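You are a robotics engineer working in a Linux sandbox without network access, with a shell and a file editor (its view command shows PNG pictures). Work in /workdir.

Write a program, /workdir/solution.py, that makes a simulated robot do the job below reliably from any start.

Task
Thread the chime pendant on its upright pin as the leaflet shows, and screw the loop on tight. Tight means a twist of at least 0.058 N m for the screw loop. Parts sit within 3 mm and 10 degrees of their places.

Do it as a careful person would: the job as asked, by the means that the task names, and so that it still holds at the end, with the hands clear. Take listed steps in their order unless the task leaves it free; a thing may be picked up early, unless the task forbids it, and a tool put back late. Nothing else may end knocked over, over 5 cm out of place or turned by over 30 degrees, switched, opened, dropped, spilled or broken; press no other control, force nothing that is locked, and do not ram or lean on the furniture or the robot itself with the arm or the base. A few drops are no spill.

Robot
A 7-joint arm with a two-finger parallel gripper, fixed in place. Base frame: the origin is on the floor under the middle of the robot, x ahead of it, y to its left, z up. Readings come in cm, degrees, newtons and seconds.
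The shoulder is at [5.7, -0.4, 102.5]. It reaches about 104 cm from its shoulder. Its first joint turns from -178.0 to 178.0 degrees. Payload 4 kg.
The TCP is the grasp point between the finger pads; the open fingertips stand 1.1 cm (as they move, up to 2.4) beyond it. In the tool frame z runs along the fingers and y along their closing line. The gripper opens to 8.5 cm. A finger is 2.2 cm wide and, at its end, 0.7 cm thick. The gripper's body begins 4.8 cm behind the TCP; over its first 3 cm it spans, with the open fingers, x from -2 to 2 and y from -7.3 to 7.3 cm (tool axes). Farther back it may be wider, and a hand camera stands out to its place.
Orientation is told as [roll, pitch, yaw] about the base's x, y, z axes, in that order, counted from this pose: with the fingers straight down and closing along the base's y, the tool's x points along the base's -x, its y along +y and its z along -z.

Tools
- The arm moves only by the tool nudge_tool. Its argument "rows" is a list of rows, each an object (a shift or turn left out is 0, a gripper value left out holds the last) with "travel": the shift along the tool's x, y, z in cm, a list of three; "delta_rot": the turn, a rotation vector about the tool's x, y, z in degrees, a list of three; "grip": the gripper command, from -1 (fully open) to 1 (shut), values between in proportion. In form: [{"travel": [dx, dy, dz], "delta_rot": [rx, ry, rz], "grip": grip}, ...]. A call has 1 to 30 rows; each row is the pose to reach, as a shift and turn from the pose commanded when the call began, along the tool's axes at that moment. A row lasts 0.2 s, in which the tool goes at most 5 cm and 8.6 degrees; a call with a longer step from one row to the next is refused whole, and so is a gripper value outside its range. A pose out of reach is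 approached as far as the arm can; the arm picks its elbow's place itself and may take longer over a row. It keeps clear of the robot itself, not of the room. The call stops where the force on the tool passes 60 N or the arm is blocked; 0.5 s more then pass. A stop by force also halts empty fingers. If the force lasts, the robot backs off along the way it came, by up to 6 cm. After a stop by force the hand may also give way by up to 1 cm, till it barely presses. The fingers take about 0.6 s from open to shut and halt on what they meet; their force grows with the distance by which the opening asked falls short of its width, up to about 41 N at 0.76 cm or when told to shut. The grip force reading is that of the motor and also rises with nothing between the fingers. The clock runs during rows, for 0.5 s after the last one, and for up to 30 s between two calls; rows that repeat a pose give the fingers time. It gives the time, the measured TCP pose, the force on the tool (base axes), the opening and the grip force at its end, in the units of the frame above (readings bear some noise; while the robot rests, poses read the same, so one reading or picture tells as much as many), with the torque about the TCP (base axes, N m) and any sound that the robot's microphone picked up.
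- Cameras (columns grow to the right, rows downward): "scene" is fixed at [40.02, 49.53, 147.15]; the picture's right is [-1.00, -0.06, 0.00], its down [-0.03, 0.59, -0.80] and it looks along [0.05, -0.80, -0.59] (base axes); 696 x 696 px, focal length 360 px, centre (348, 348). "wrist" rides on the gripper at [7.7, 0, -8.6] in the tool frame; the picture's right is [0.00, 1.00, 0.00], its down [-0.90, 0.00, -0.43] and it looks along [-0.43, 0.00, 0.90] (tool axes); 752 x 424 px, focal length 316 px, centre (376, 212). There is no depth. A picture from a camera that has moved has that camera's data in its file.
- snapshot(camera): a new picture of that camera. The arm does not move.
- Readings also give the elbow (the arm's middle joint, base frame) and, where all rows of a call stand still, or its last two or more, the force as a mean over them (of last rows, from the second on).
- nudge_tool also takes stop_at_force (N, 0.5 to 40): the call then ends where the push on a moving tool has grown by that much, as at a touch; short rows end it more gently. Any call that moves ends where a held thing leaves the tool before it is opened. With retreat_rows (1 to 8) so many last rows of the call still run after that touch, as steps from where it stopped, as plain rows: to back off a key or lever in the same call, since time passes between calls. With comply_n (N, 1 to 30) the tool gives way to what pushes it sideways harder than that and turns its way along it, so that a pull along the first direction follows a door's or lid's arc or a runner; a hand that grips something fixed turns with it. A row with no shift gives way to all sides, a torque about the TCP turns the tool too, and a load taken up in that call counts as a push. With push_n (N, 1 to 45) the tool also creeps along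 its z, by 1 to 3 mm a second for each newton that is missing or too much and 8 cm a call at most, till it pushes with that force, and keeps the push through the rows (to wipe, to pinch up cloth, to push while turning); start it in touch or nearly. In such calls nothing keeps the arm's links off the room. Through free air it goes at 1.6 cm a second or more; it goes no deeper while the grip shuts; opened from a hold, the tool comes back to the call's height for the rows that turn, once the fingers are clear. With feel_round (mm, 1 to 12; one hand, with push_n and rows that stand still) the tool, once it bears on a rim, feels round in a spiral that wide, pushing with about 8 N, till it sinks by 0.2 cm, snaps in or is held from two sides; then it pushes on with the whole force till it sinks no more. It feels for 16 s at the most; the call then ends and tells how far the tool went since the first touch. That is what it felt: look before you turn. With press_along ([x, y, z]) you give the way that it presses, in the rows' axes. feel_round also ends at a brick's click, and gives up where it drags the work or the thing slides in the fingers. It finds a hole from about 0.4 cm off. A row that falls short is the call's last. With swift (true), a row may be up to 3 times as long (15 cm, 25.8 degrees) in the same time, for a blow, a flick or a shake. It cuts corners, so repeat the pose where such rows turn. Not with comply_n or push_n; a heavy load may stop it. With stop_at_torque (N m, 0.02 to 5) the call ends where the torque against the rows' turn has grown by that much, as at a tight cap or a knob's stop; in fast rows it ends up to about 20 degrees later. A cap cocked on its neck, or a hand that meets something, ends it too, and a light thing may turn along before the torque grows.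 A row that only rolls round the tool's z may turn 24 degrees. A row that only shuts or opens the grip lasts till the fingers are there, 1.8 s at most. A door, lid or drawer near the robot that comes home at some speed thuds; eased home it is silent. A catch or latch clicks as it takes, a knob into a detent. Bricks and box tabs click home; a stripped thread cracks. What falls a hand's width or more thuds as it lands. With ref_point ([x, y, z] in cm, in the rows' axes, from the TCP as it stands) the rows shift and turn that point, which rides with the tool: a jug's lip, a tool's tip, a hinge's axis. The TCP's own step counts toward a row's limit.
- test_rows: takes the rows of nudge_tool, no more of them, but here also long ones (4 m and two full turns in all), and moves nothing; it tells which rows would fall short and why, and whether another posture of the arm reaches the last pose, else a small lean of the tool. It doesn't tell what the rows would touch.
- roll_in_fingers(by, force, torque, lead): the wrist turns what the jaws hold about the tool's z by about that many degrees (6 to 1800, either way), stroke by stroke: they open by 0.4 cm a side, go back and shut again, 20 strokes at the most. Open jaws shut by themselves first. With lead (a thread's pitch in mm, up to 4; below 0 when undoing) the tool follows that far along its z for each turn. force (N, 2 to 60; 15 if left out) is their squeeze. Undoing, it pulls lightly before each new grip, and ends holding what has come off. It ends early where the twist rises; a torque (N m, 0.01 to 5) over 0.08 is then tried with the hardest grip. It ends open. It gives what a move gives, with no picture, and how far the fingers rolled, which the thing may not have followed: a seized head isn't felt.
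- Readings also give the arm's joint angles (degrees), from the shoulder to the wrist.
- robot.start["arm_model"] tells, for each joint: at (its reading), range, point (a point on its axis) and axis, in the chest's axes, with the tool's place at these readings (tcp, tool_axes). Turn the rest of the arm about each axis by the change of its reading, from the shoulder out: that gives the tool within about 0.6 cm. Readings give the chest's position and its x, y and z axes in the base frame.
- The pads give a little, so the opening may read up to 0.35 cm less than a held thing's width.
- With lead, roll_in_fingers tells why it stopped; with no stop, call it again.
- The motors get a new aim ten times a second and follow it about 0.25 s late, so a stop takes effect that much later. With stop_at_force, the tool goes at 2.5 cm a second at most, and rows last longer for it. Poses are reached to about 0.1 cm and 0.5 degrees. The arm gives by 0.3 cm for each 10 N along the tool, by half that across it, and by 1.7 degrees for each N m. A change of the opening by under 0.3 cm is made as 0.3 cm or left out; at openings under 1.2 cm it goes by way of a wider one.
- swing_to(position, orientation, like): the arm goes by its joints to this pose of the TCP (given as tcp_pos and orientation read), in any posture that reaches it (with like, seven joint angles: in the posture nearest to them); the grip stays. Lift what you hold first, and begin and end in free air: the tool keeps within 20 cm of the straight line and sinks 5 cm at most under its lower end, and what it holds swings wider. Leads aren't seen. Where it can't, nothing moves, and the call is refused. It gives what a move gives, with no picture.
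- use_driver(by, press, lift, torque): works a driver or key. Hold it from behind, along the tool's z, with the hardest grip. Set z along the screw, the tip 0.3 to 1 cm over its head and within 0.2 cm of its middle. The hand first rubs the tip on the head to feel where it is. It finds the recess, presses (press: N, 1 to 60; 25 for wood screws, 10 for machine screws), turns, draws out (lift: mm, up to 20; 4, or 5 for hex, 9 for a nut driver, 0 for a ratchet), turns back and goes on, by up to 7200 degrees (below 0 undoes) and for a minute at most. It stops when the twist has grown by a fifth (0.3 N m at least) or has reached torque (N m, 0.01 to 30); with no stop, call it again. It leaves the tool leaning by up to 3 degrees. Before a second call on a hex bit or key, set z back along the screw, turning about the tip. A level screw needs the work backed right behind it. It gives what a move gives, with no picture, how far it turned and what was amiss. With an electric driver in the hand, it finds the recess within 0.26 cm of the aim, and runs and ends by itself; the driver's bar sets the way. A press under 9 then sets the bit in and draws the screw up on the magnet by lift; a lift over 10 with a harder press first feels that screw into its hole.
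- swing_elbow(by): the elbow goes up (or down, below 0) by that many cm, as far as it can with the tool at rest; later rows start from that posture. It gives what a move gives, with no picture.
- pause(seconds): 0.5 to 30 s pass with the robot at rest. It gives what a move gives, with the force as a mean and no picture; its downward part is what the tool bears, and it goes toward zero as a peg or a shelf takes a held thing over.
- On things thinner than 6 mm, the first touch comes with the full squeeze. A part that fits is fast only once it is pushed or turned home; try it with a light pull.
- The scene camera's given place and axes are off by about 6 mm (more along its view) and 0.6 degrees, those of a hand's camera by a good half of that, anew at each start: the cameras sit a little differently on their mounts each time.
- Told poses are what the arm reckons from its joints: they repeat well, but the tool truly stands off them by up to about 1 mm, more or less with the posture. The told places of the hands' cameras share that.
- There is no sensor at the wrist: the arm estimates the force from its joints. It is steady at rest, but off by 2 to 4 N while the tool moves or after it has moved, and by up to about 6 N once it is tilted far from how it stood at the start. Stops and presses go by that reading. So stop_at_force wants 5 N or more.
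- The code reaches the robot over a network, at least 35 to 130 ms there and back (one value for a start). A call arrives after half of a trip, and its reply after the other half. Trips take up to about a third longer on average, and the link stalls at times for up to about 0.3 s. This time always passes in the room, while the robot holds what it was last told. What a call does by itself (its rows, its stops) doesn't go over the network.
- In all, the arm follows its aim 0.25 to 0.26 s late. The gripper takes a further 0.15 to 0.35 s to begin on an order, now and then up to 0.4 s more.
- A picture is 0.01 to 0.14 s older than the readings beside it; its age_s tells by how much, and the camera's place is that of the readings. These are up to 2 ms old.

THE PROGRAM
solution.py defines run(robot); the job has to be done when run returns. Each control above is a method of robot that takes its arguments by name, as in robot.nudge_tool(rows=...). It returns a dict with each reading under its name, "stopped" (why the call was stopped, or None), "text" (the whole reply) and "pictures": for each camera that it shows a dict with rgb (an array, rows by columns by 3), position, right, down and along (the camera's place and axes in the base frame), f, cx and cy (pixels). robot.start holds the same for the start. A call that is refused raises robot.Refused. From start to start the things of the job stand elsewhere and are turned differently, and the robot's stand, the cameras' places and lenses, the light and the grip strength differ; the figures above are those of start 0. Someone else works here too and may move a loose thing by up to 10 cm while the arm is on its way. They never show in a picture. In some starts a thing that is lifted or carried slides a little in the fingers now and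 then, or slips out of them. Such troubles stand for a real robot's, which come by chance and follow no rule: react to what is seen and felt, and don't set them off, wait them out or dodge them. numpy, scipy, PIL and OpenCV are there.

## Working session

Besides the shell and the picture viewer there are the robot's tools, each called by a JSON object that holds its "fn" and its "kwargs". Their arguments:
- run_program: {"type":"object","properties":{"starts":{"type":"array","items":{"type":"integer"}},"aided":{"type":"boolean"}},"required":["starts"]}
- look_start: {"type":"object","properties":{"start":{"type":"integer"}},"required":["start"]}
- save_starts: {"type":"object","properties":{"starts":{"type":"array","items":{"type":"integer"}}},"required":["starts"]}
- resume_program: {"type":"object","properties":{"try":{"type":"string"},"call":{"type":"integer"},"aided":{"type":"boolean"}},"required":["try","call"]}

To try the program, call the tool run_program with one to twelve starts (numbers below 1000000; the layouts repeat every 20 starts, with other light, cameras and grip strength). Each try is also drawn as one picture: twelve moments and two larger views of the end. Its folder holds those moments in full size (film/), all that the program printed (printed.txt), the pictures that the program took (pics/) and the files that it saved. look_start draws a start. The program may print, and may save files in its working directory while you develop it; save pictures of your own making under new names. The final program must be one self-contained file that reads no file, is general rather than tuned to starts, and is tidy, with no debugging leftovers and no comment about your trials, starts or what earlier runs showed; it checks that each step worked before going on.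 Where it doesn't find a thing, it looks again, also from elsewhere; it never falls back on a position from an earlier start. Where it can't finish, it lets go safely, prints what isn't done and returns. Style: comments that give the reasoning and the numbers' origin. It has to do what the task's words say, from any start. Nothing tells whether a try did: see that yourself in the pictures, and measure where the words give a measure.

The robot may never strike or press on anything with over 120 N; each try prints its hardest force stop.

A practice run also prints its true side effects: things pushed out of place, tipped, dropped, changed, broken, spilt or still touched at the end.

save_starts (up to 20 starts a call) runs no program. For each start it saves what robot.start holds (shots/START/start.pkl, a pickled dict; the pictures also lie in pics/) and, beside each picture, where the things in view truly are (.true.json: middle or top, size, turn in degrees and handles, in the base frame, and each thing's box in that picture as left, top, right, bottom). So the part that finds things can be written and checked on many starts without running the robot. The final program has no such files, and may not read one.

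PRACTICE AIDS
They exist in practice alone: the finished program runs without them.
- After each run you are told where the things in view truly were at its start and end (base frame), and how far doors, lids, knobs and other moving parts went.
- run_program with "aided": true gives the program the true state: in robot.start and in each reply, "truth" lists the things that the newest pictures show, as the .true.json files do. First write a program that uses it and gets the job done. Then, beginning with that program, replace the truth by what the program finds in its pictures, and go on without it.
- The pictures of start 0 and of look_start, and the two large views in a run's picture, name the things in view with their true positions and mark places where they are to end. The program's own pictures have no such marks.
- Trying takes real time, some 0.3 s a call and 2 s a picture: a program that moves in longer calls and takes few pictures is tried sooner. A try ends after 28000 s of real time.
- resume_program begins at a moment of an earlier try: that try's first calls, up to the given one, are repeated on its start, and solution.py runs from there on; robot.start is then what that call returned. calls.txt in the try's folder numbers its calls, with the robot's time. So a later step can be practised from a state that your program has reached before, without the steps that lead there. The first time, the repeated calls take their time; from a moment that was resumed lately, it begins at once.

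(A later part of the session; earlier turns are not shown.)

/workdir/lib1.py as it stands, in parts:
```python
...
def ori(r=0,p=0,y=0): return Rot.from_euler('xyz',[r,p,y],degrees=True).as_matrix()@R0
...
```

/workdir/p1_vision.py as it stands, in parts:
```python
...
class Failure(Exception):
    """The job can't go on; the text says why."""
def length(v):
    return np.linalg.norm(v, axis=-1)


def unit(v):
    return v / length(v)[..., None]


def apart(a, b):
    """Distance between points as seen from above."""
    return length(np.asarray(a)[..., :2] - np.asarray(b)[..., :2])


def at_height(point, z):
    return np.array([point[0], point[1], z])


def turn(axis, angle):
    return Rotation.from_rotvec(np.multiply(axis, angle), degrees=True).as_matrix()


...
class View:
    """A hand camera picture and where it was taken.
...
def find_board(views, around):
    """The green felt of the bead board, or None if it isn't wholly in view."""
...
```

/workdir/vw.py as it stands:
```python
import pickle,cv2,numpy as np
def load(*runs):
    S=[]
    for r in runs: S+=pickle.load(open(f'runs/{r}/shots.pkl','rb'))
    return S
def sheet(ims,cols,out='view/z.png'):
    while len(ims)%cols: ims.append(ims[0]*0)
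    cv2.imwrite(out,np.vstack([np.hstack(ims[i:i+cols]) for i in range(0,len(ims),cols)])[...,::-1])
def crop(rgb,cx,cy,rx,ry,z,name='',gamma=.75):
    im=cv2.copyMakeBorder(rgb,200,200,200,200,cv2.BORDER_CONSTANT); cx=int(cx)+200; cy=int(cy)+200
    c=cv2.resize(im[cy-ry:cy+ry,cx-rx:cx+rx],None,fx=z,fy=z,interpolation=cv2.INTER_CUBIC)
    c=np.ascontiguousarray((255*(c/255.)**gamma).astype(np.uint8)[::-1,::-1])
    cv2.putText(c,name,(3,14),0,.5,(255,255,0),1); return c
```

View /workdir/view/z.png

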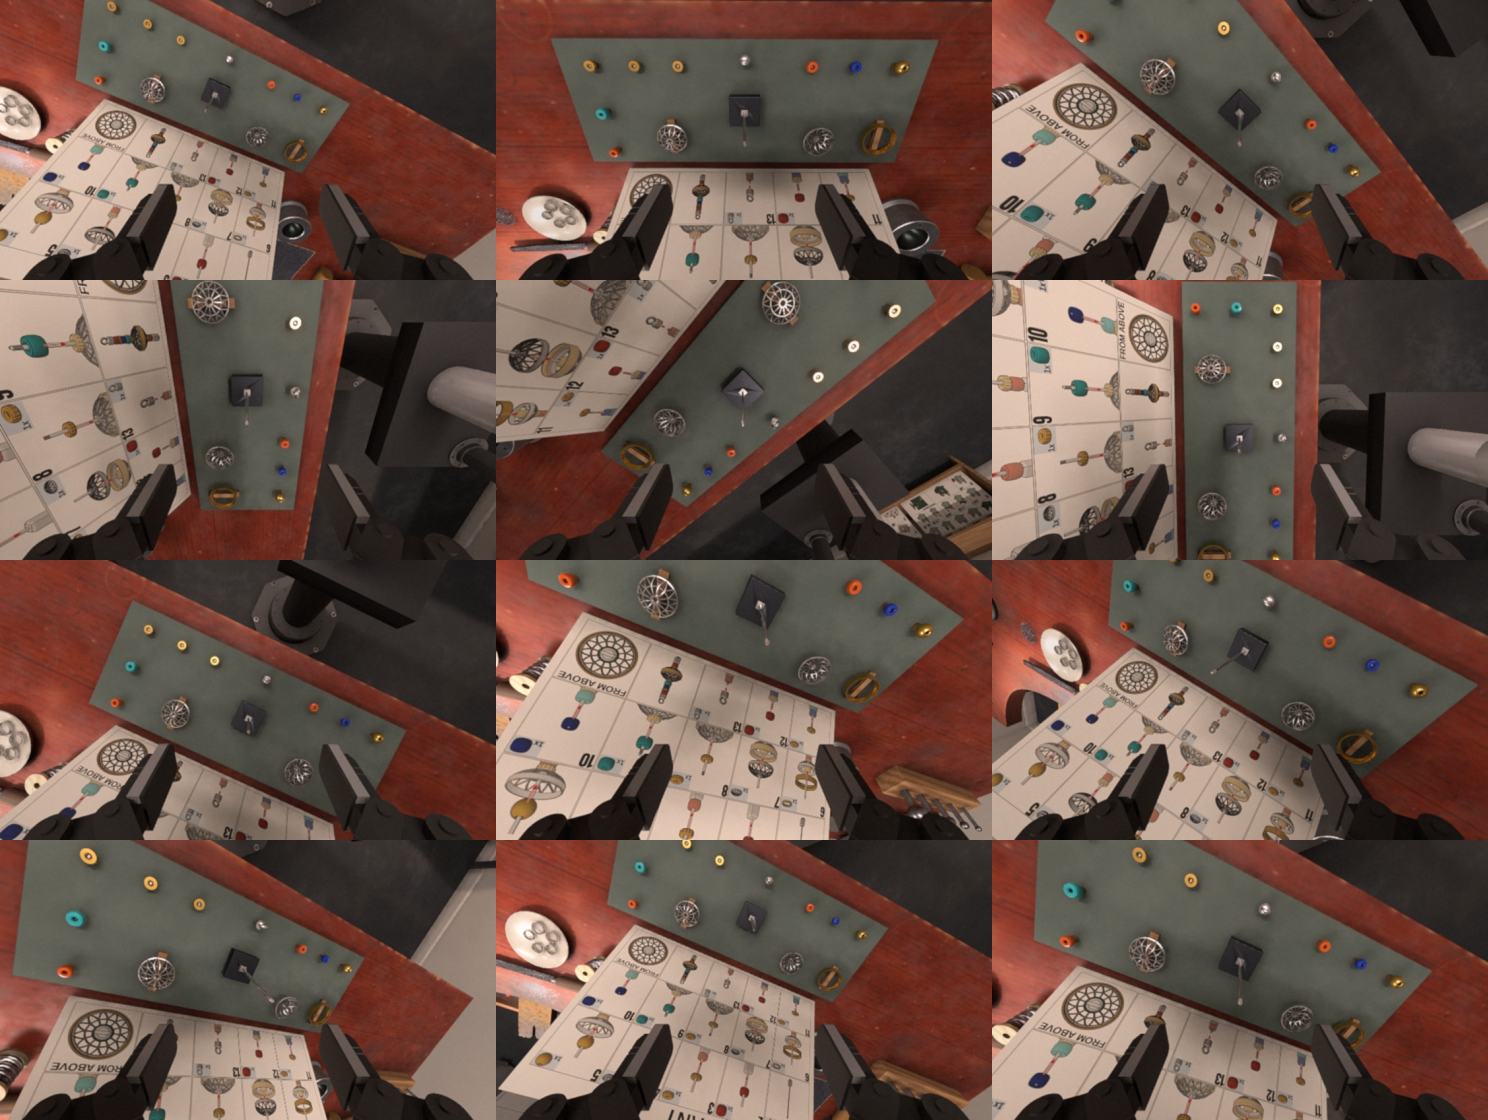

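```bash
cd /workdir && for r in 010 011 012; do echo == $r; sed -n '/^def run/,$p' runs/${r}_start0/solution.py; cut -c1-260 runs/${r}_start0/printed.txt | head -40; done; python - <<'E'
import pickle
s=pickle.load(open('shots/0/start.pkl','rb'))
print(s.keys()); print(s['arm_model'])
E
```

```text
== 010
def run(robot):
    a=Arm(robot); pin=np.array([55.5,-5]); TOP=102.3
    def loop():
        a.snap('r')
        return ' '.join(f"{t['name'][:5]} {t['yaw']} {t['foot_top_z'][0]}" for t in a.seen if t['name'] in ('screw loop','pendant pin','turquoise bead'))
    try:
        a.move([55.48,-5,103.9],ori(0,0,150)); a.pr('start')
        a.grip(1.0); a.pr('grip')
        for i in range(1,45):
            r=a.move(a.p,ori(0,0,150-4*i),hold=3)
            extra=[l for l in r['text'].split('\n') if not l.startswith(('chest','elbow','joint','mean f','grip_f','t:','tcp','orien','force','wrist','width'))]
            print(4*i,r['orientation'][2],r['wrist_torque'][2],r['width'],r['grip_force'],r['force'],extra or '',loop() if i%2==0 else '')
    finally: a.save()
start 616.6 [55.49, -5.02, 103.93] cmd [ 55.48  -5.   103.9 ] [-0.2, -0.1, 149.9] F [0.3, -1.7, 1.9] [0.18, 0.15, -0.05] w 1.96 0.1   
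grip 617.8 [55.48, -5.03, 103.95] cmd [ 55.48  -5.   103.9 ] [-0.2, -0.1, 149.9] F [0.4, -1.7, 2.3] [0.14, 0.15, -0.06] w 1.28 19.4   
4 146.1 0.04 1.28 19.7 [1.7, -0.7, 0.5]  
8 142.4 -0.05 1.28 19.2 [-0.4, -0.4, 1.4]  turqu -93.0 98.1 screw -94.0 101.4
12 138.4 -0.05 1.28 18.6 [-0.1, 0.4, 1.1]  
16 134.2 -0.03 1.28 17.9 [0.7, -0.9, 2.4]  turqu -93.0 98.1 screw -94.0 101.4
20 130.3 0.08 1.28 18.4 [0.8, -0.3, 2.3]  
24 126.3 0.09 1.28 18.0 [0.5, 0.3, 0.5]  turqu -93.0 98.1 screw -94.0 101.4
28 122.4 0.04 1.28 19.3 [0.4, -0.5, 2.2]  
32 118.1 0.1 1.28 19.2 [0.1, -0.2, 1.9]  turqu -93.0 98.1 screw -95.0 101.4
36 114.3 0.08 1.28 19.4 [1.5, -1.6, -0.2]  
40 110.3 0.08 1.28 19.3 [1.5, 0.6, 1.8]  turqu -93.0 98.1 screw -96.0 101.4
44 106.3 0.13 1.28 19.7 [1.0, -0.9, 1.1]  
48 102.4 0.17 1.28 19.1 [-0.2, -1.0, 1.1]  turqu -93.0 98.1 screw -96.0 101.4
52 98.2 0.05 1.28 19.8 [0.8, -0.6, 2.9]  
56 94.4 0.01 1.28 19.2 [1.9, 0.3, 1.4]  turqu -93.0 98.1 screw -96.0 101.4
60 90.1 0.08 1.28 18.2 [-1.1, -1.1, 1.3]  
64 86.2 0.04 1.28 17.4 [0.9, 0.1, 0.6]  turqu -93.0 98.1 screw -96.0 101.4
68 82.4 0.11 1.28 17.9 [0.6, -1.2, 1.8]  
72 78.2 0.11 1.28 18.1 [-1.0, -1.6, 0.4]  turqu -93.0 98.1 screw -97.0 101.4
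76 74.3 0.08 1.28 19.2 [0.8, 0.2, 1.1]  
80 70.1 0.02 1.28 19.3 [0.6, -0.8, 1.3]  turqu -93.0 98.1 screw -98.0 101.4
84 66.4 0.0 1.28 19.5 [1.1, 0.7, 1.6]  
88 62.4 0.02 1.28 19.3 [0.9, -0.1, 1.5]  turqu -93.0 98.1 screw -98.0 101.4
92 58.1 0.01 1.28 19.2 [-0.5, -0.5, -0.2]  
96 54.2 -0.03 1.28 18.8 [0.8, -0.7, 0.6]  turqu -93.0 98.1 screw -98.0 101.4
100 50.3 -0.08 1.28 19.6 [-1.0, 0.5, 1.9]  
104 46.5 0.01 1.28 19.4 [-0.6, 0.3, 1.3]  turqu -93.0 98.1 screw -98.0 101.4
108 42.4 -0.02 1.28 18.3 [1.9, -0.1, 0.6]  
112 38.5 0.04 1.28 18.2 [0.4, 0.3, 1.9]  turqu -93.0 98.1 screw -98.0 101.4
116 34.2 -0.05 1.28 18.3 [0.5, -0.6, 2.0]  
120 30.2 0.08 1.28 18.2 [1.0, 0.7, 1.3]  turqu -93.0 98.1 screw -99.0 101.4
124 26.4 0.09 1.28 18.7 [-0.1, -0.3, 1.8]  
128 22.2 0.1 1.28 19.6 [0.3, 0.0, 1.8]  turqu -94.0 98.1 screw -100.0 101.4
132 18.4 0.14 1.28 19.1 [0.2, 0.5, 0.7]  
136 14.2 0.14 1.28 19.8 [0.6, -0.5, 0.4]  turqu -94.0 98.1 screw -101.0 101.4
140 10.1 0.07 1.28 20.1 [0.5, 0.0, 0.7]  
144 6.5 0.03 1.32 19.4 [0.3, -0.3, 1.1]  turqu -94.0 98.1 screw -101.0 101.4
148 2.2 -0.08 1.32 19.8 [-0.2, -2.0, 1.4]  
152 -1.7 -0.01 1.28 19.8 [0.4, -1.2, 0.6]  turqu -94.0 98.1 screw -101.0 101.4
== 011
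def run(robot):
    a=Arm(robot); pin=np.array([55.5,-5]); TOP=102.3
    def loop():
        p=a.snap('r')
        return ' '.join(f"{t['name'][:5]} {t['yaw']} {t['foot_top_z'][0]}" for t in a.seen if t['name'] in ('screw loop','pendant pin','turquoise bead'))+' camyaw %.3f'%np.degrees(np.arctan2(-p['right'][0],p['right'][1]))
    def tq(n=6):
        v=[robot.pause(seconds=.5)['wrist_torque'][2] for i in range(n)]; return v
    def extra(r): return [l for l in r['text'].split('\n') if not l.startswith(('chest','elbow','joint','mean f','grip_f','t:','tcp','orien','force','wrist','width'))] or ''
    try:
        print(tq(),loop()); a.grip(2.0); print(tq(),loop())
        for w in (1.0,.8,.6,0,0,0):
            a.move([55.48,-5,103.9],ori(0,0,100)); a.grip(w); print('w',w,a.last['width'],a.last['grip_force'],loop())
            for i in range(1,4):
                r=a.move(a.p,ori(0,0,100-15*i),rstep=3,hold=1); print('  ',r['wrist_torque'][2],r['grip_force'],extra(r),end='')
            print(); print('   held',tq(),loop()); a.grip(2.0); print('   free',tq(),loop())
    finally: a.save()
[0.15, 0.11, 0.14, 0.14, 0.14, 0.14] turqu -94.0 98.1 screw -103.0 101.4 camyaw -25.558
[0.06, 0.06, 0.06, 0.05, 0.05, 0.05] turqu -93.0 98.1 screw -102.0 101.4 camyaw -25.817
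w 1.0 1.28 19.2 turqu -93.0 98.1 screw -101.0 101.4 camyaw 99.735
   0.21 19.2    0.0 19.7    0.16 19.5 
   held [0.14, 0.13, 0.13, 0.13, 0.14, 0.13] turqu -94.0 98.1 screw -104.0 101.4 camyaw 54.811
   free [0.09, 0.08, 0.07, 0.09, 0.09, 0.06] turqu -93.0 98.1 screw -103.0 101.4 camyaw 54.816
w 0.8 1.28 22.4 turqu -93.0 98.1 screw -102.0 101.4 camyaw 99.666
   -0.09 21.6    0.05 21.2    0.12 22.4 
   held [0.11, 0.09, 0.11, 0.09, 0.1, 0.11] turqu -94.0 98.1 screw -105.0 101.4 camyaw 54.733
   free [0.05, 0.04, 0.04, 0.03, 0.03, 0.04] turqu -93.0 98.1 screw -104.0 101.4 camyaw 54.733
w 0.6 1.28 32.0 turqu -93.0 98.1 screw -104.0 101.4 camyaw 99.427
   0.1 30.9    -0.07 24.5    0.1 24.8 
   held [0.08, 0.06, 0.05, 0.05, 0.05, 0.05] turqu -95.0 98.1 screw -108.0 101.4 camyaw 54.989
   free [-0.02, -0.04, -0.03, -0.02, -0.02, -0.03] turqu -94.0 98.1 screw -107.0 101.4 camyaw 54.500
w 0 1.28 40.8 turqu -94.0 98.1 screw -107.0 101.4 camyaw 99.416
   0.12 40.3    0.18 41.0    0.08 40.7 
   held [0.04, 0.04, 0.02, 0.02, 0.02, 0.0] turqu -95.0 98.1 screw -114.0 101.4 camyaw 55.021
   free [-0.06, -0.06, -0.05, -0.06, -0.06, -0.07] turqu -94.0 98.1 screw -113.0 101.4 camyaw 54.500
w 0 1.28 40.8 turqu -94.0 98.1 screw -112.0 101.4 camyaw 99.462
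   0.1 40.9    0.15 40.9    0.2 40.7 
   held [0.16, 0.15, 0.13, 0.14, 0.12, 0.12] turqu -96.0 98.1 screw -118.0 101.4 camyaw 54.935
   free [0.18, 0.18, 0.17, 0.18, 0.16, 0.16] turqu -95.0 98.1 screw -117.0 101.4 camyaw 54.425
w 0 1.28 40.6 turqu -95.0 98.1 screw -117.0 101.4 camyaw 99.788
   0.19 41.3    0.17 40.6    0.24 41.4 
   held [0.2, 0.18, 0.17, 0.16, 0.16, 0.17] turqu -97.0 98.1 screw -123.0 101.4 camyaw 54.795
   free [0.09, 0.1, 0.09, 0.09, 0.08, 0.11] turqu -95.0 98.1 screw -122.0 101.4 camyaw 54.795
== 012
def run(robot):
    a=Arm(robot); pin=np.array([55.5,-5]); TOP=102.3
    def loop():
        p=a.snap('r')
        a.ly=[t['yaw'] for t in a.seen if t['name']=='screw loop'][0]
        return ' '.join(f"{t['name'][:5]} {t['yaw']} {t['foot_top_z'][0]}" for t in a.seen if t['name'] in ('screw loop','pendant pin','turquoise bead'))+' camyaw %.2f'%np.degrees(np.arctan2(-p['right'][0],p['right'][1]))
    def tq(n=3):
        return round(float(np.mean([robot.pause(seconds=.5)['wrist_torque'][2] for i in range(n)])),3)
    def extra(r): return [l for l in r['text'].split('\n') if not l.startswith(('chest','elbow','joint','mean f','grip_f','t:','tcp','orien','force','wrist','width'))] or ''
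    try:
        a.grip(2.0); print(loop()); y=a.ly%180
        if y<90: y+=180
        a.move([55.48,-5,105.2],ori(0,0,y/2+30)); a.move([55.48,-5,105.2],ori(0,0,y)); 
        for i in range(16):
            a.grip(0); w=a.last['width']; y-=8.1
            r=a.move(a.p,ori(0,0,y),rstep=2,hold=1); e=extra(r); a.move(a.p,hold=0)
            h=tq(); l=loop(); w2=a.last['width']; a.grip(1.2); f=tq(); print(w,w2,h,f,round(h-f,3),e,l,'|',loop())
    finally: a.save()
turqu -95.0 98.1 screw -122.0 101.4 camyaw 54.81
0.32 0.36 0.103 -0.073 0.176  turqu -98.0 98.1 screw -130.0 101.4 camyaw -130.10 | turqu -96.0 98.1 screw -128.0 101.4 camyaw -130.10
0.32 0.36 0.013 -0.133 0.146  turqu -99.0 98.1 screw -137.0 101.4 camyaw -137.93 | turqu -97.0 98.1 screw -136.0 101.4 camyaw -138.42
0.32 0.36 0.067 -0.107 0.174  turqu -100.0 98.1 screw -145.0 101.4 camyaw -146.03 | turqu -97.0 98.1 screw -143.0 101.4 camyaw -146.54
0.32 0.36 0.26 0.113 0.147  turqu -101.0 98.1 screw -153.0 101.4 camyaw -154.19 | turqu -98.0 98.1 screw -151.0 101.4 camyaw -154.70
0.32 0.36 0.293 0.077 0.216  turqu -102.0 98.1 screw -162.0 101.4 camyaw -162.31 | turqu -99.0 98.1 screw -159.0 101.4 camyaw -162.80
0.36 0.36 0.237 -0.033 0.27  turqu -103.0 98.1 screw -169.0 101.4 camyaw -170.24 | turqu -100.0 98.1 screw -167.0 101.4 camyaw -170.73
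0.36 0.36 0.197 -0.073 0.27  turqu -104.0 98.1 screw -178.0 101.4 camyaw -178.65 | turqu -101.0 98.1 screw -175.0 101.4 camyaw -178.66
0.36 0.36 0.28 -0.003 0.283  turqu -105.0 98.1 screw 175.0 101.4 camyaw 173.56 | turqu -102.0 98.1 screw 178.0 101.4 camyaw 173.04
0.36 0.4 0.37 0.087 0.283  turqu -106.0 98.1 screw 167.0 101.4 camyaw 165.47 | turqu -103.0 98.1 screw 170.0 101.4 camyaw 164.94
0.36 0.4 0.407 0.113 0.294  turqu -107.0 98.1 screw 159.0 101.4 camyaw 157.34 | turqu -103.0 98.1 screw 162.0 101.4 camyaw 156.85
0.36 0.4 0.39 0.053 0.337  turqu -108.0 98.1 screw 151.0 101.4 camyaw 149.32 | turqu -104.0 98.1 screw 155.0 101.4 camyaw 148.81
0.36 0.44 0.37 0.07 0.3  turqu -110.0 98.1 screw 143.0 101.4 camyaw 141.21 | turqu -105.0 98.1 screw 147.0 101.4 camyaw 140.70
0.36 0.44 0.49 0.143 0.347  turqu -111.0 98.1 screw 135.0 101.4 camyaw 133.39 | turqu -106.0 98.1 screw 139.0 101.4 camyaw 132.37
0.36 0.44 0.41 0.023 0.387  turqu -112.0 98.1 screw 127.0 101.4 camyaw 125.18 | turqu -107.0 98.1 screw 132.0 101.4 camyaw 124.65
0.36 0.48 0.51 0.113 0.397  turqu -113.0 98.1 screw 120.0 101.4 camyaw 117.10 | turqu -108.0 98.1 screw 125.0 101.4 camyaw 116.37
0.36 0.48 0.417 0.08 0.337  turqu -114.0 98.1 screw 113.0 101.4 camyaw 109.13 | turqu -109.0 98.1 screw 117.0 101.4 camyaw 108.10
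dict_keys(['stopped', 'text', 't', 'tcp_pos', 'orientation', 'force', 'wrist_torque', 'width', 'grip_force', 'joint angles', 'elbow', 'chest position', 'chest axes', 'pictures', 'arm_model'])
{'at': [-36.83, 4.28, 23.17, 72.89, -1.71, 103.01, -119.94], 'range': [[-175.0, 175.0], [-126.0, 126.0], [-175.0, 175.0], [2.0, 145.0], [-175.0, 175.0], [-117.0, 117.0], [-175.0, 175.0]], 'point': [[6.0, 0.0, -12.84], [5.68, -0.43, 0.0], [6.55, -1.88, 20.98], [8.36, -2.5, 41.94], [19.2, -19.68, 46.67], [24.44, -28.56, 49.09], [24.48, -28.6, 32.34]], 'axis': [[0.0, 0.0, 1.0], [0.5995, 0.8004, 0.0], [-0.0597, 0.0447, -0.9972], [0.8651, 0.5007, -0.0294], [-0.4935, 0.8394, -0.2279], [0.8621, 0.5068, -0.0003], [-0.0012, 0.0026, 1.0]], 'slides': [False, False, False, False, False, False, False], 'tcp': [24.49, -28.63, 18.14], 'tool_axes': [[-1.0, -0.0089, -0.0011], [-0.0089, 1.0, -0.0027], [0.0012, -0.0026, -1.0]]}
```

```bash
cd /workdir && df -h . | tail -1 && ls runs/013_start8/pics | head -6 && cat runs/013_start8/pics/$(ls runs/013_start8/pics | grep json | sed -n 3p) && python - <<'E'
import pickle,numpy as np,cv2,glob
from lib1 import *
np.set_printoptions(suppress=True,linewidth=200,precision=2)
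for k in range(20):
    s=pickle.load(open(f'shots/{k}/start.pkl','rb')); p=s['pictures']['wrist']
    R=ori(*s['orientation']); print(k,R.T@(np.array(p['position'])-s['tcp_pos']),round(p['f'],1),p['cx'],p['cy'],s['chest position'],s['tcp_pos'],s['orientation'],s['joint angles'])
from vw import load
S=load('013_start8'); f=sorted(glob.glob('runs/013_start8/pics/*wrist.png')); print(len(f),len(S),f[:3])
print([np.abs(cv2.imread(x)[...,::-1].astype(int)-S[0]['pic']['rgb']).max() for x in f[:3]])
E
```

```text
/dev/vda        252G  3.0G   79G   4% /
000_scene.json
000_scene.png
000_wrist.json
000_wrist.png
004_wrist.json
004_wrist.png
{"position": [41.06, -3.34, 128.6], "right": [-0.4241, 0.9057, -0.0003], "down": [0.8167, 0.3825, 0.4321], "along": [0.3915, 0.1829, -0.9018], "f": 316.2, "cx": 376.0, "cy": 212.0, "age_s": 0.02}0 [ 7.78 -0.   -8.59] 316.2 376.0 212.0 [-0.01, 0.0, 102.46] [24.51, -28.64, 120.62] [-0.2, -0.1, 0.5] [-36.8, 4.3, 23.2, 72.9, -1.7, 103.0, -119.9]
1 [ 7.64 -0.05 -8.63] 316.2 376.0 212.0 [0.01, 0.01, 102.48] [30.67, 29.01, 114.82] [0.0, -0.1, 0.0] [50.0, 9.1, 0.6, 77.8, 0.0, 93.1, 130.7]
2 [ 7.62 -0.02 -8.58] 316.2 376.0 212.0 [-0.0, 0.01, 102.5] [27.16, 26.09, 114.81] [0.0, -0.1, 0.0] [50.2, 2.9, -0.6, 84.8, 0.1, 92.2, 129.2]
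3 [ 7.61  0.02 -8.62] 316.2 376.0 212.0 [0.01, -0.01, 102.5] [25.86, 27.29, 118.74] [0.0, 0.0, 0.0] [56.0, 3.7, 2.5, 76.7, -0.2, 99.6, 126.5]
4 [ 7.74 -0.03 -8.62] 316.2 376.0 212.0 [0.01, -0.0, 102.49] [39.05, -24.27, 114.75] [0.0, 0.0, -0.1] [-21.2, 13.3, 20.9, 73.2, -4.7, 94.4, -138.9]
5 [ 7.71  0.02 -8.58] 316.2 376.0 212.0 [-0.0, -0.02, 102.48] [38.72, -20.9, 114.81] [-0.1, -0.1, 0.1] [-11.7, 10.2, 26.7, 77.3, -4.5, 93.4, -142.1]
6 [ 7.61  0.02 -8.62] 316.2 376.0 212.0 [-0.0, 0.03, 102.48] [37.46, 3.61, 114.78] [0.0, 0.0, -0.1] [-63.4, 21.1, -97.7, 86.0, 21.1, 96.5, 147.6]
7 [ 7.73 -0.05 -8.61] 316.2 376.0 212.0 [-0.02, -0.0, 102.48] [33.29, -17.51, 117.76] [0.0, 0.0, -0.1] [-22.7, 1.4, 10.7, 81.0, -0.3, 97.6, -146.8]
8 [ 7.65 -0.06 -8.61] 316.2 376.0 212.0 [0.01, 0.0, 102.48] [35.6, 12.19, 123.12] [0.0, -0.1, 0.0] [17.0, 2.9, -5.6, 69.4, 0.3, 107.6, 157.5]
9 [ 7.6  -0.01 -8.6 ] 316.2 376.0 212.0 [0.01, -0.0, 102.46] [36.67, -8.54, 114.77] [-0.1, 0.0, 0.0] [-10.4, 0.4, 5.3, 87.5, 0.0, 92.1, -164.2]
10 [ 7.64 -0.   -8.42] 316.2 376.0 212.0 [0.0, -0.01, 102.49] [30.2, 22.46, 122.38] [-0.1, 0.0, -0.2] [42.6, 3.9, -0.1, 69.7, 0.1, 106.5, 137.1]
11 [ 7.73  0.02 -8.6 ] 316.2 376.0 212.0 [0.02, 0.01, 102.49] [37.64, -1.27, 114.77] [-0.1, -0.1, -0.1] [111.6, -35.6, 64.3, 89.0, 33.1, 105.4, 137.5]
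12 [ 7.75 -0.02 -8.6 ] 316.2 376.0 212.0 [0.0, 0.0, 102.48] [37.61, 1.31, 118.64] [0.0, 0.0, 0.0] [113.7, -29.3, 67.7, 81.5, 28.5, 108.2, 140.7]
13 [ 7.74  0.03 -8.6 ] 316.2 376.0 212.0 [-0.01, -0.01, 102.47] [43.21, 15.79, 119.88] [0.1, 0.0, 0.0] [1.6, 16.1, -32.2, 61.9, 8.7, 104.2, 149.3]
14 [ 7.74  0.06 -8.63] 316.2 376.0 212.0 [-0.0, -0.01, 102.51] [34.99, 13.69, 114.75] [0.0, 0.1, -0.1] [17.3, 1.2, -8.0, 86.7, 0.2, 92.2, 154.6]
15 [ 7.75 -0.04 -8.61] 316.2 376.0 212.0 [0.0, -0.01, 102.48] [48.53, 20.05, 114.8] [0.0, -0.1, 0.0] [12.0, 23.9, -23.5, 59.4, 9.4, 98.3, 147.8]
16 [ 7.65 -0.07 -8.61] 316.2 376.0 212.0 [-0.01, -0.0, 102.48] [36.85, 7.66, 114.76] [0.0, 0.0, -0.1] [116.6, -22.3, 73.9, 88.9, 21.6, 97.0, 138.7]
17 [ 7.7  -0.07 -8.6 ] 316.2 376.0 212.0 [0.01, -0.0, 102.48] [23.0, -29.77, 117.76] [0.0, 0.0, 0.0] [-34.4, 4.0, 29.0, 78.7, -1.9, 97.9, -116.9]
18 [ 7.77  0.04 -8.59] 316.2 376.0 212.0 [-0.01, -0.0, 102.49] [39.65, 18.35, 114.83] [0.0, -0.1, -0.1] [9.4, 10.9, -24.3, 76.7, 4.5, 93.4, 146.9]
19 [ 7.63 -0.07 -8.6 ] 316.2 376.0 212.0 [-0.01, 0.0, 102.48] [23.45, -29.4, 119.74] [0.0, 0.0, 0.0] [-39.1, 4.3, 23.0, 74.5, -1.7, 101.5, -118.3]
72 71 ['runs/013_start8/pics/000_wrist.png', 'runs/013_start8/pics/004_wrist.png', 'runs/013_start8/pics/006_wrist.png']
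[np.int64(210), np.int64(0), np.int64(209)]
```

```bash
cd /workdir && cat > p2_arm.py <<'E'


# ------------------------------------------------------------------ the arm

DOWN = np.diag([-1.0, 1.0, -1.0])      # the tool's axes when roll, pitch and yaw read zero
CAMERA = np.array([7.69, 0, -8.605])   # the hand camera in the tool frame
PALM = 4.8                             # the gripper's body begins so far behind the TCP
WRIST, ARM_LENGTH = 30.95, 72.6        # from the arm model: TCP to wrist, and wrist to shoulder at most
TOUCH = 6                              # N; just above the error of the force reading


def attitude(yaw, pitch=0, roll=0):
    """The tool's axes. A pitch below 0 swings the fingers away from the camera's side."""
    return turn(Z, yaw) @ turn(Y, pitch) @ turn(X, roll) @ DOWN


def swing(a, b):
    """The turn from axes a to axes b, as a rotation vector in a."""
    return Rotation.from_matrix(a.T @ b).as_rotvec(degrees=True)


def fingertip(opening):
    """How far the fingertips stand beyond the TCP: 1.1 when open, more as their links swing in."""
    return 1.1 + np.sqrt(5.715 ** 2 - (opening / 2 - 0.55) ** 2) - 4.356


def grip_command(opening):
    return float(np.clip(1 - 2 * opening / 8.5, -1, 1))


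class Arm:
    """Moves to poses in the base frame.

    Rows count from the pose last commanded, which isn't told. `aim` keeps track of it and is
    drawn toward each reading, so that small errors don't add up.
    """

    def __init__(self, robot):
        self.robot = robot
        self.shoulder = np.array(robot.start['chest position']) + 6 * X
        self.note(robot.start)

    def note(self, reply, aim=None, aim_rot=None):
        self.reply, self.position, self.opening = reply, np.array(reply['tcp_pos']), reply['width']
        self.rot = attitude(*reply['orientation'][::-1])
        self.arrived = (aim is not None and not reply['stopped'] and length(self.position - aim) < 0.35
                        and length(swing(aim_rot, self.rot)) < 1.5)
        self.aim, self.aim_rot = self.position, self.rot
        if self.arrived:
            self.aim = aim + 0.4 * (self.position - aim)
            self.aim_rot = aim_rot @ turn(swing(aim_rot, self.rot), 0.4)

    def azimuth(self, point):
        return np.degrees(np.arctan2(*(point - self.shoulder)[1::-1]))

    def within_reach(self, position, rot):
        """The position, drawn in toward the shoulder if the arm is too short for it."""
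        wrist = position - WRIST * rot[:, 2] - self.shoulder
        excess = length(wrist[:2]) - np.sqrt(max(ARM_LENGTH ** 2 - wrist[2] ** 2, 0))
        return position - max(excess, 0) * unit(at_height(wrist, 0))

    def move(self, *positions, rot=None, opening=None, step=3.5, **options):
        """One call along straight lines through some positions; tells whether it got there."""
        rot = self.aim_rot if rot is None else rot
        spin, path = swing(self.aim_rot, rot), [self.aim]
        for position in positions:
            count = np.clip(max(length(position - path[-1]) / step, length(spin) / 7), 1, 28 // len(positions))
            path += list(np.linspace(path[-1], position, int(np.ceil(count)) + 1)[1:])
        rows = []
        for position, share in zip(path[1:], np.linspace(0, 1, len(path))[1:]):
            position = self.within_reach(position, self.aim_rot @ turn(spin, share))
            rows.append({'travel': ((position - self.aim) @ self.aim_rot).tolist(),
                         'delta_rot': (spin * share).tolist()})
        if opening is not None:
            rows[0]['grip'] = grip_command(opening)
        self.note(self.robot.nudge_tool(rows=rows + rows[-1:] * 2, **options), position, rot)
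        return self.arrived

    def travel(self, position, rot=None, opening=None, step=3.5):
        """A move through free air, which has to arrive."""
        rot = self.aim_rot if rot is None else rot
        if not any(self.move(position, rot=rot, opening=opening, step=step) for _ in range(4)):
            raise Failure('the arm could not get to where it was needed')

    def settle(self, position):
        """Arrive to within 0.4 mm. The joints stick, so each correction comes with a little hop."""
        self.travel(position, step=1.5)
        for _ in range(4):
            if apart(self.position, position) < 0.04:
                break
            goal = at_height(self.aim + 0.7 * (position - self.position), position[2])
            self.move(goal + 0.3 * Z, goal)

    def lower(self, z, step=0.4):
        """Straight down to a height; False if something is in the way.

        The force reading is noisy, so a touch counts only if it comes again at the same height.
        """
        goal, rot, touched = at_height(self.aim, z), self.aim_rot, np.inf
        for _ in range(4):
            if self.move(goal, rot=rot, step=step, stop_at_force=TOUCH) or self.position[2] < z + 0.1:
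                return True
            if self.position[2] > touched - 0.15:
                break
            touched = self.position[2]
            self.move(at_height(goal, touched + 0.3), rot=rot)
        return False

    def rise(self, z):
        if self.position[2] < z:
            self.travel(at_height(self.aim, z))

    def grip(self, opening):
        self.note(self.robot.nudge_tool(rows=[{'grip': grip_command(opening)}]), self.aim, self.aim_rot)

    def twist(self):
        """The torque about the vertical, as a mean over some readings at rest."""
        return np.mean([self.robot.pause(seconds=0.5)['wrist_torque'][2] for _ in range(4)])

    def picture(self):
        return self.robot.snapshot(camera='wrist')['pictures']['wrist']
E
cat > p3_job.py <<'E'


# ------------------------------------------------------------------ the job

SIGHT = turn(Y, -12) @ Z    # in the tool frame: the middle of the picture rows above the fingers

# Views of the board: the place along it, then yaw, pitch and roll. Turns reveal the camera's
# sideways error, tilts the one along the tool.
SURVEY = [(-13, 20, 0, 0), (-12, 25, -10, -22), (0, 25, 0, 0), (0, 25, -20, 0), (12, 30, -12, 20),
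          (13, 40, -5, 0), (10, 80, 0, 0), (0, 90, -10, -15), (-6, 135, 0, 0)]


class Job:
    def __init__(self, robot):
        self.robot, self.arm = robot, Arm(robot)

    def look(self, target, distance, rot):
        self.arm.move(target - rot @ (CAMERA + distance * SIGHT), rot=rot)
        return self.arm.picture()

    def seek_board(self):
        arm = self.arm
        high = arm.shoulder[2] + 18
        arm.rise(high)
        arm.note(self.robot.swing_to(position=[42, 0, high], orientation=[0, 0, 25],
                                     like=[0, 10, 0, 80, 0, 90, -155]))
        views = []
        for azimuth, pitch in ((0, -8), (-20, -20), (20, -20), (35, -8), (-35, -8), (-60, -20), (60, -20), (0, -35)):
            arm.move(at_height(arm.shoulder + turn(Z, azimuth) @ X * 37, high), rot=attitude(azimuth + 20, pitch))
            views.append(View(arm.picture()))
            board = find_board(views, arm.shoulder + turn(Z, 0) @ X * 50 - 12 * Z) if len(views) > 2 else None
            if board:
                return board
        raise Failure('the bead board was not found')

    def survey(self, board):
        return [self.look(board.centre + turn(Z, board.yaw) @ Y * along, 28, attitude(board.yaw + yaw, pitch, roll))
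                for along, yaw, pitch, roll in SURVEY]


def run(robot):
    job = Job(robot)
    board = job.seek_board()
    print(board)
    job.survey(board)
E
cat > dbg.py <<'E'


# ---- development recorder
import pickle as _pk, sys as _sys
_run = run
class _Rec:
    def __init__(s, r): s._r = r; s.start = r.start; s.Refused = r.Refused; s.shots = []; s.last = r.start; s.calls = []
    def __getattr__(s, n):
        f = getattr(s._r, n)
        def g(**k):
            r = f(**k); fr = _sys._getframe(1); st = []
            while fr and fr.f_code.co_name != 'run': st.append(fr.f_code.co_name); fr = fr.f_back
            where = '<'.join(x for x in st if not x.startswith('<'))
            if n == 'snapshot':
                s.shots.append(dict(name=where, step=getattr(JOB[0], 'done', None) if JOB else None, pic={a: b for a, b in r['pictures']['wrist'].items() if a != 'rgb'}, truth=r.get('truth'), last={a: b for a, b in s.last.items() if a not in ('pictures', 'truth')}, call=len(s.calls) + 1))
            else:
                s.last = r
                if r.get('stopped'): print('  stop', len(s.calls) + 1, where, r['tcp_pos'], r['force'], r['width'], r['stopped'][:60])
            s.calls.append((n, where, k, {a: b for a, b in r.items() if a != 'pictures'}))
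            return r
        return g
JOB = []
_init = Job.__init__
def _i(self, robot): JOB.append(self); _init(self, robot)
Job.__init__ = _i
_move = Arm.move
def _m(self, *p, **k):
    ok = _move(self, *p, **k)
    if not ok and not self.reply['stopped']: print('  short', len(self.robot.calls), np.round(p[-1], 1), self.position, self.reply['orientation'], self.reply['joint angles'])
    return ok
Arm.move = _m
def run(robot):
    np.set_printoptions(suppress=True, linewidth=200, precision=2)
    rec = _Rec(robot)
    try: _run(rec)
    finally:
        j = JOB[0]
        _pk.dump(dict(shots=rec.shots, calls=rec.calls, mount=getattr(j, 'mount', None), drift=getattr(j, 'drift', None), board=(lambda b: b and (b.centre, b.yaw, b.balance))(getattr(j, 'board', None))), open('rec.pkl', 'wb'))
E
cat > mk.sh <<'E'
#!/bin/sh
cd /workdir
if [ "$1" = clean ]; then cat p1_vision.py p2_arm.py p3_job.py > solution.py; else cat p1_vision.py p2_arm.py p3_job.py dbg.py > solution.py; fi
cat p1_vision.py p2_arm.py p3_job.py > sol.py
python -c "import solution" && wc -l solution.py
E
chmod +x mk.sh; cp solution.py old_gather.py; ./mk.sh
```

```text
655 solution.py
```

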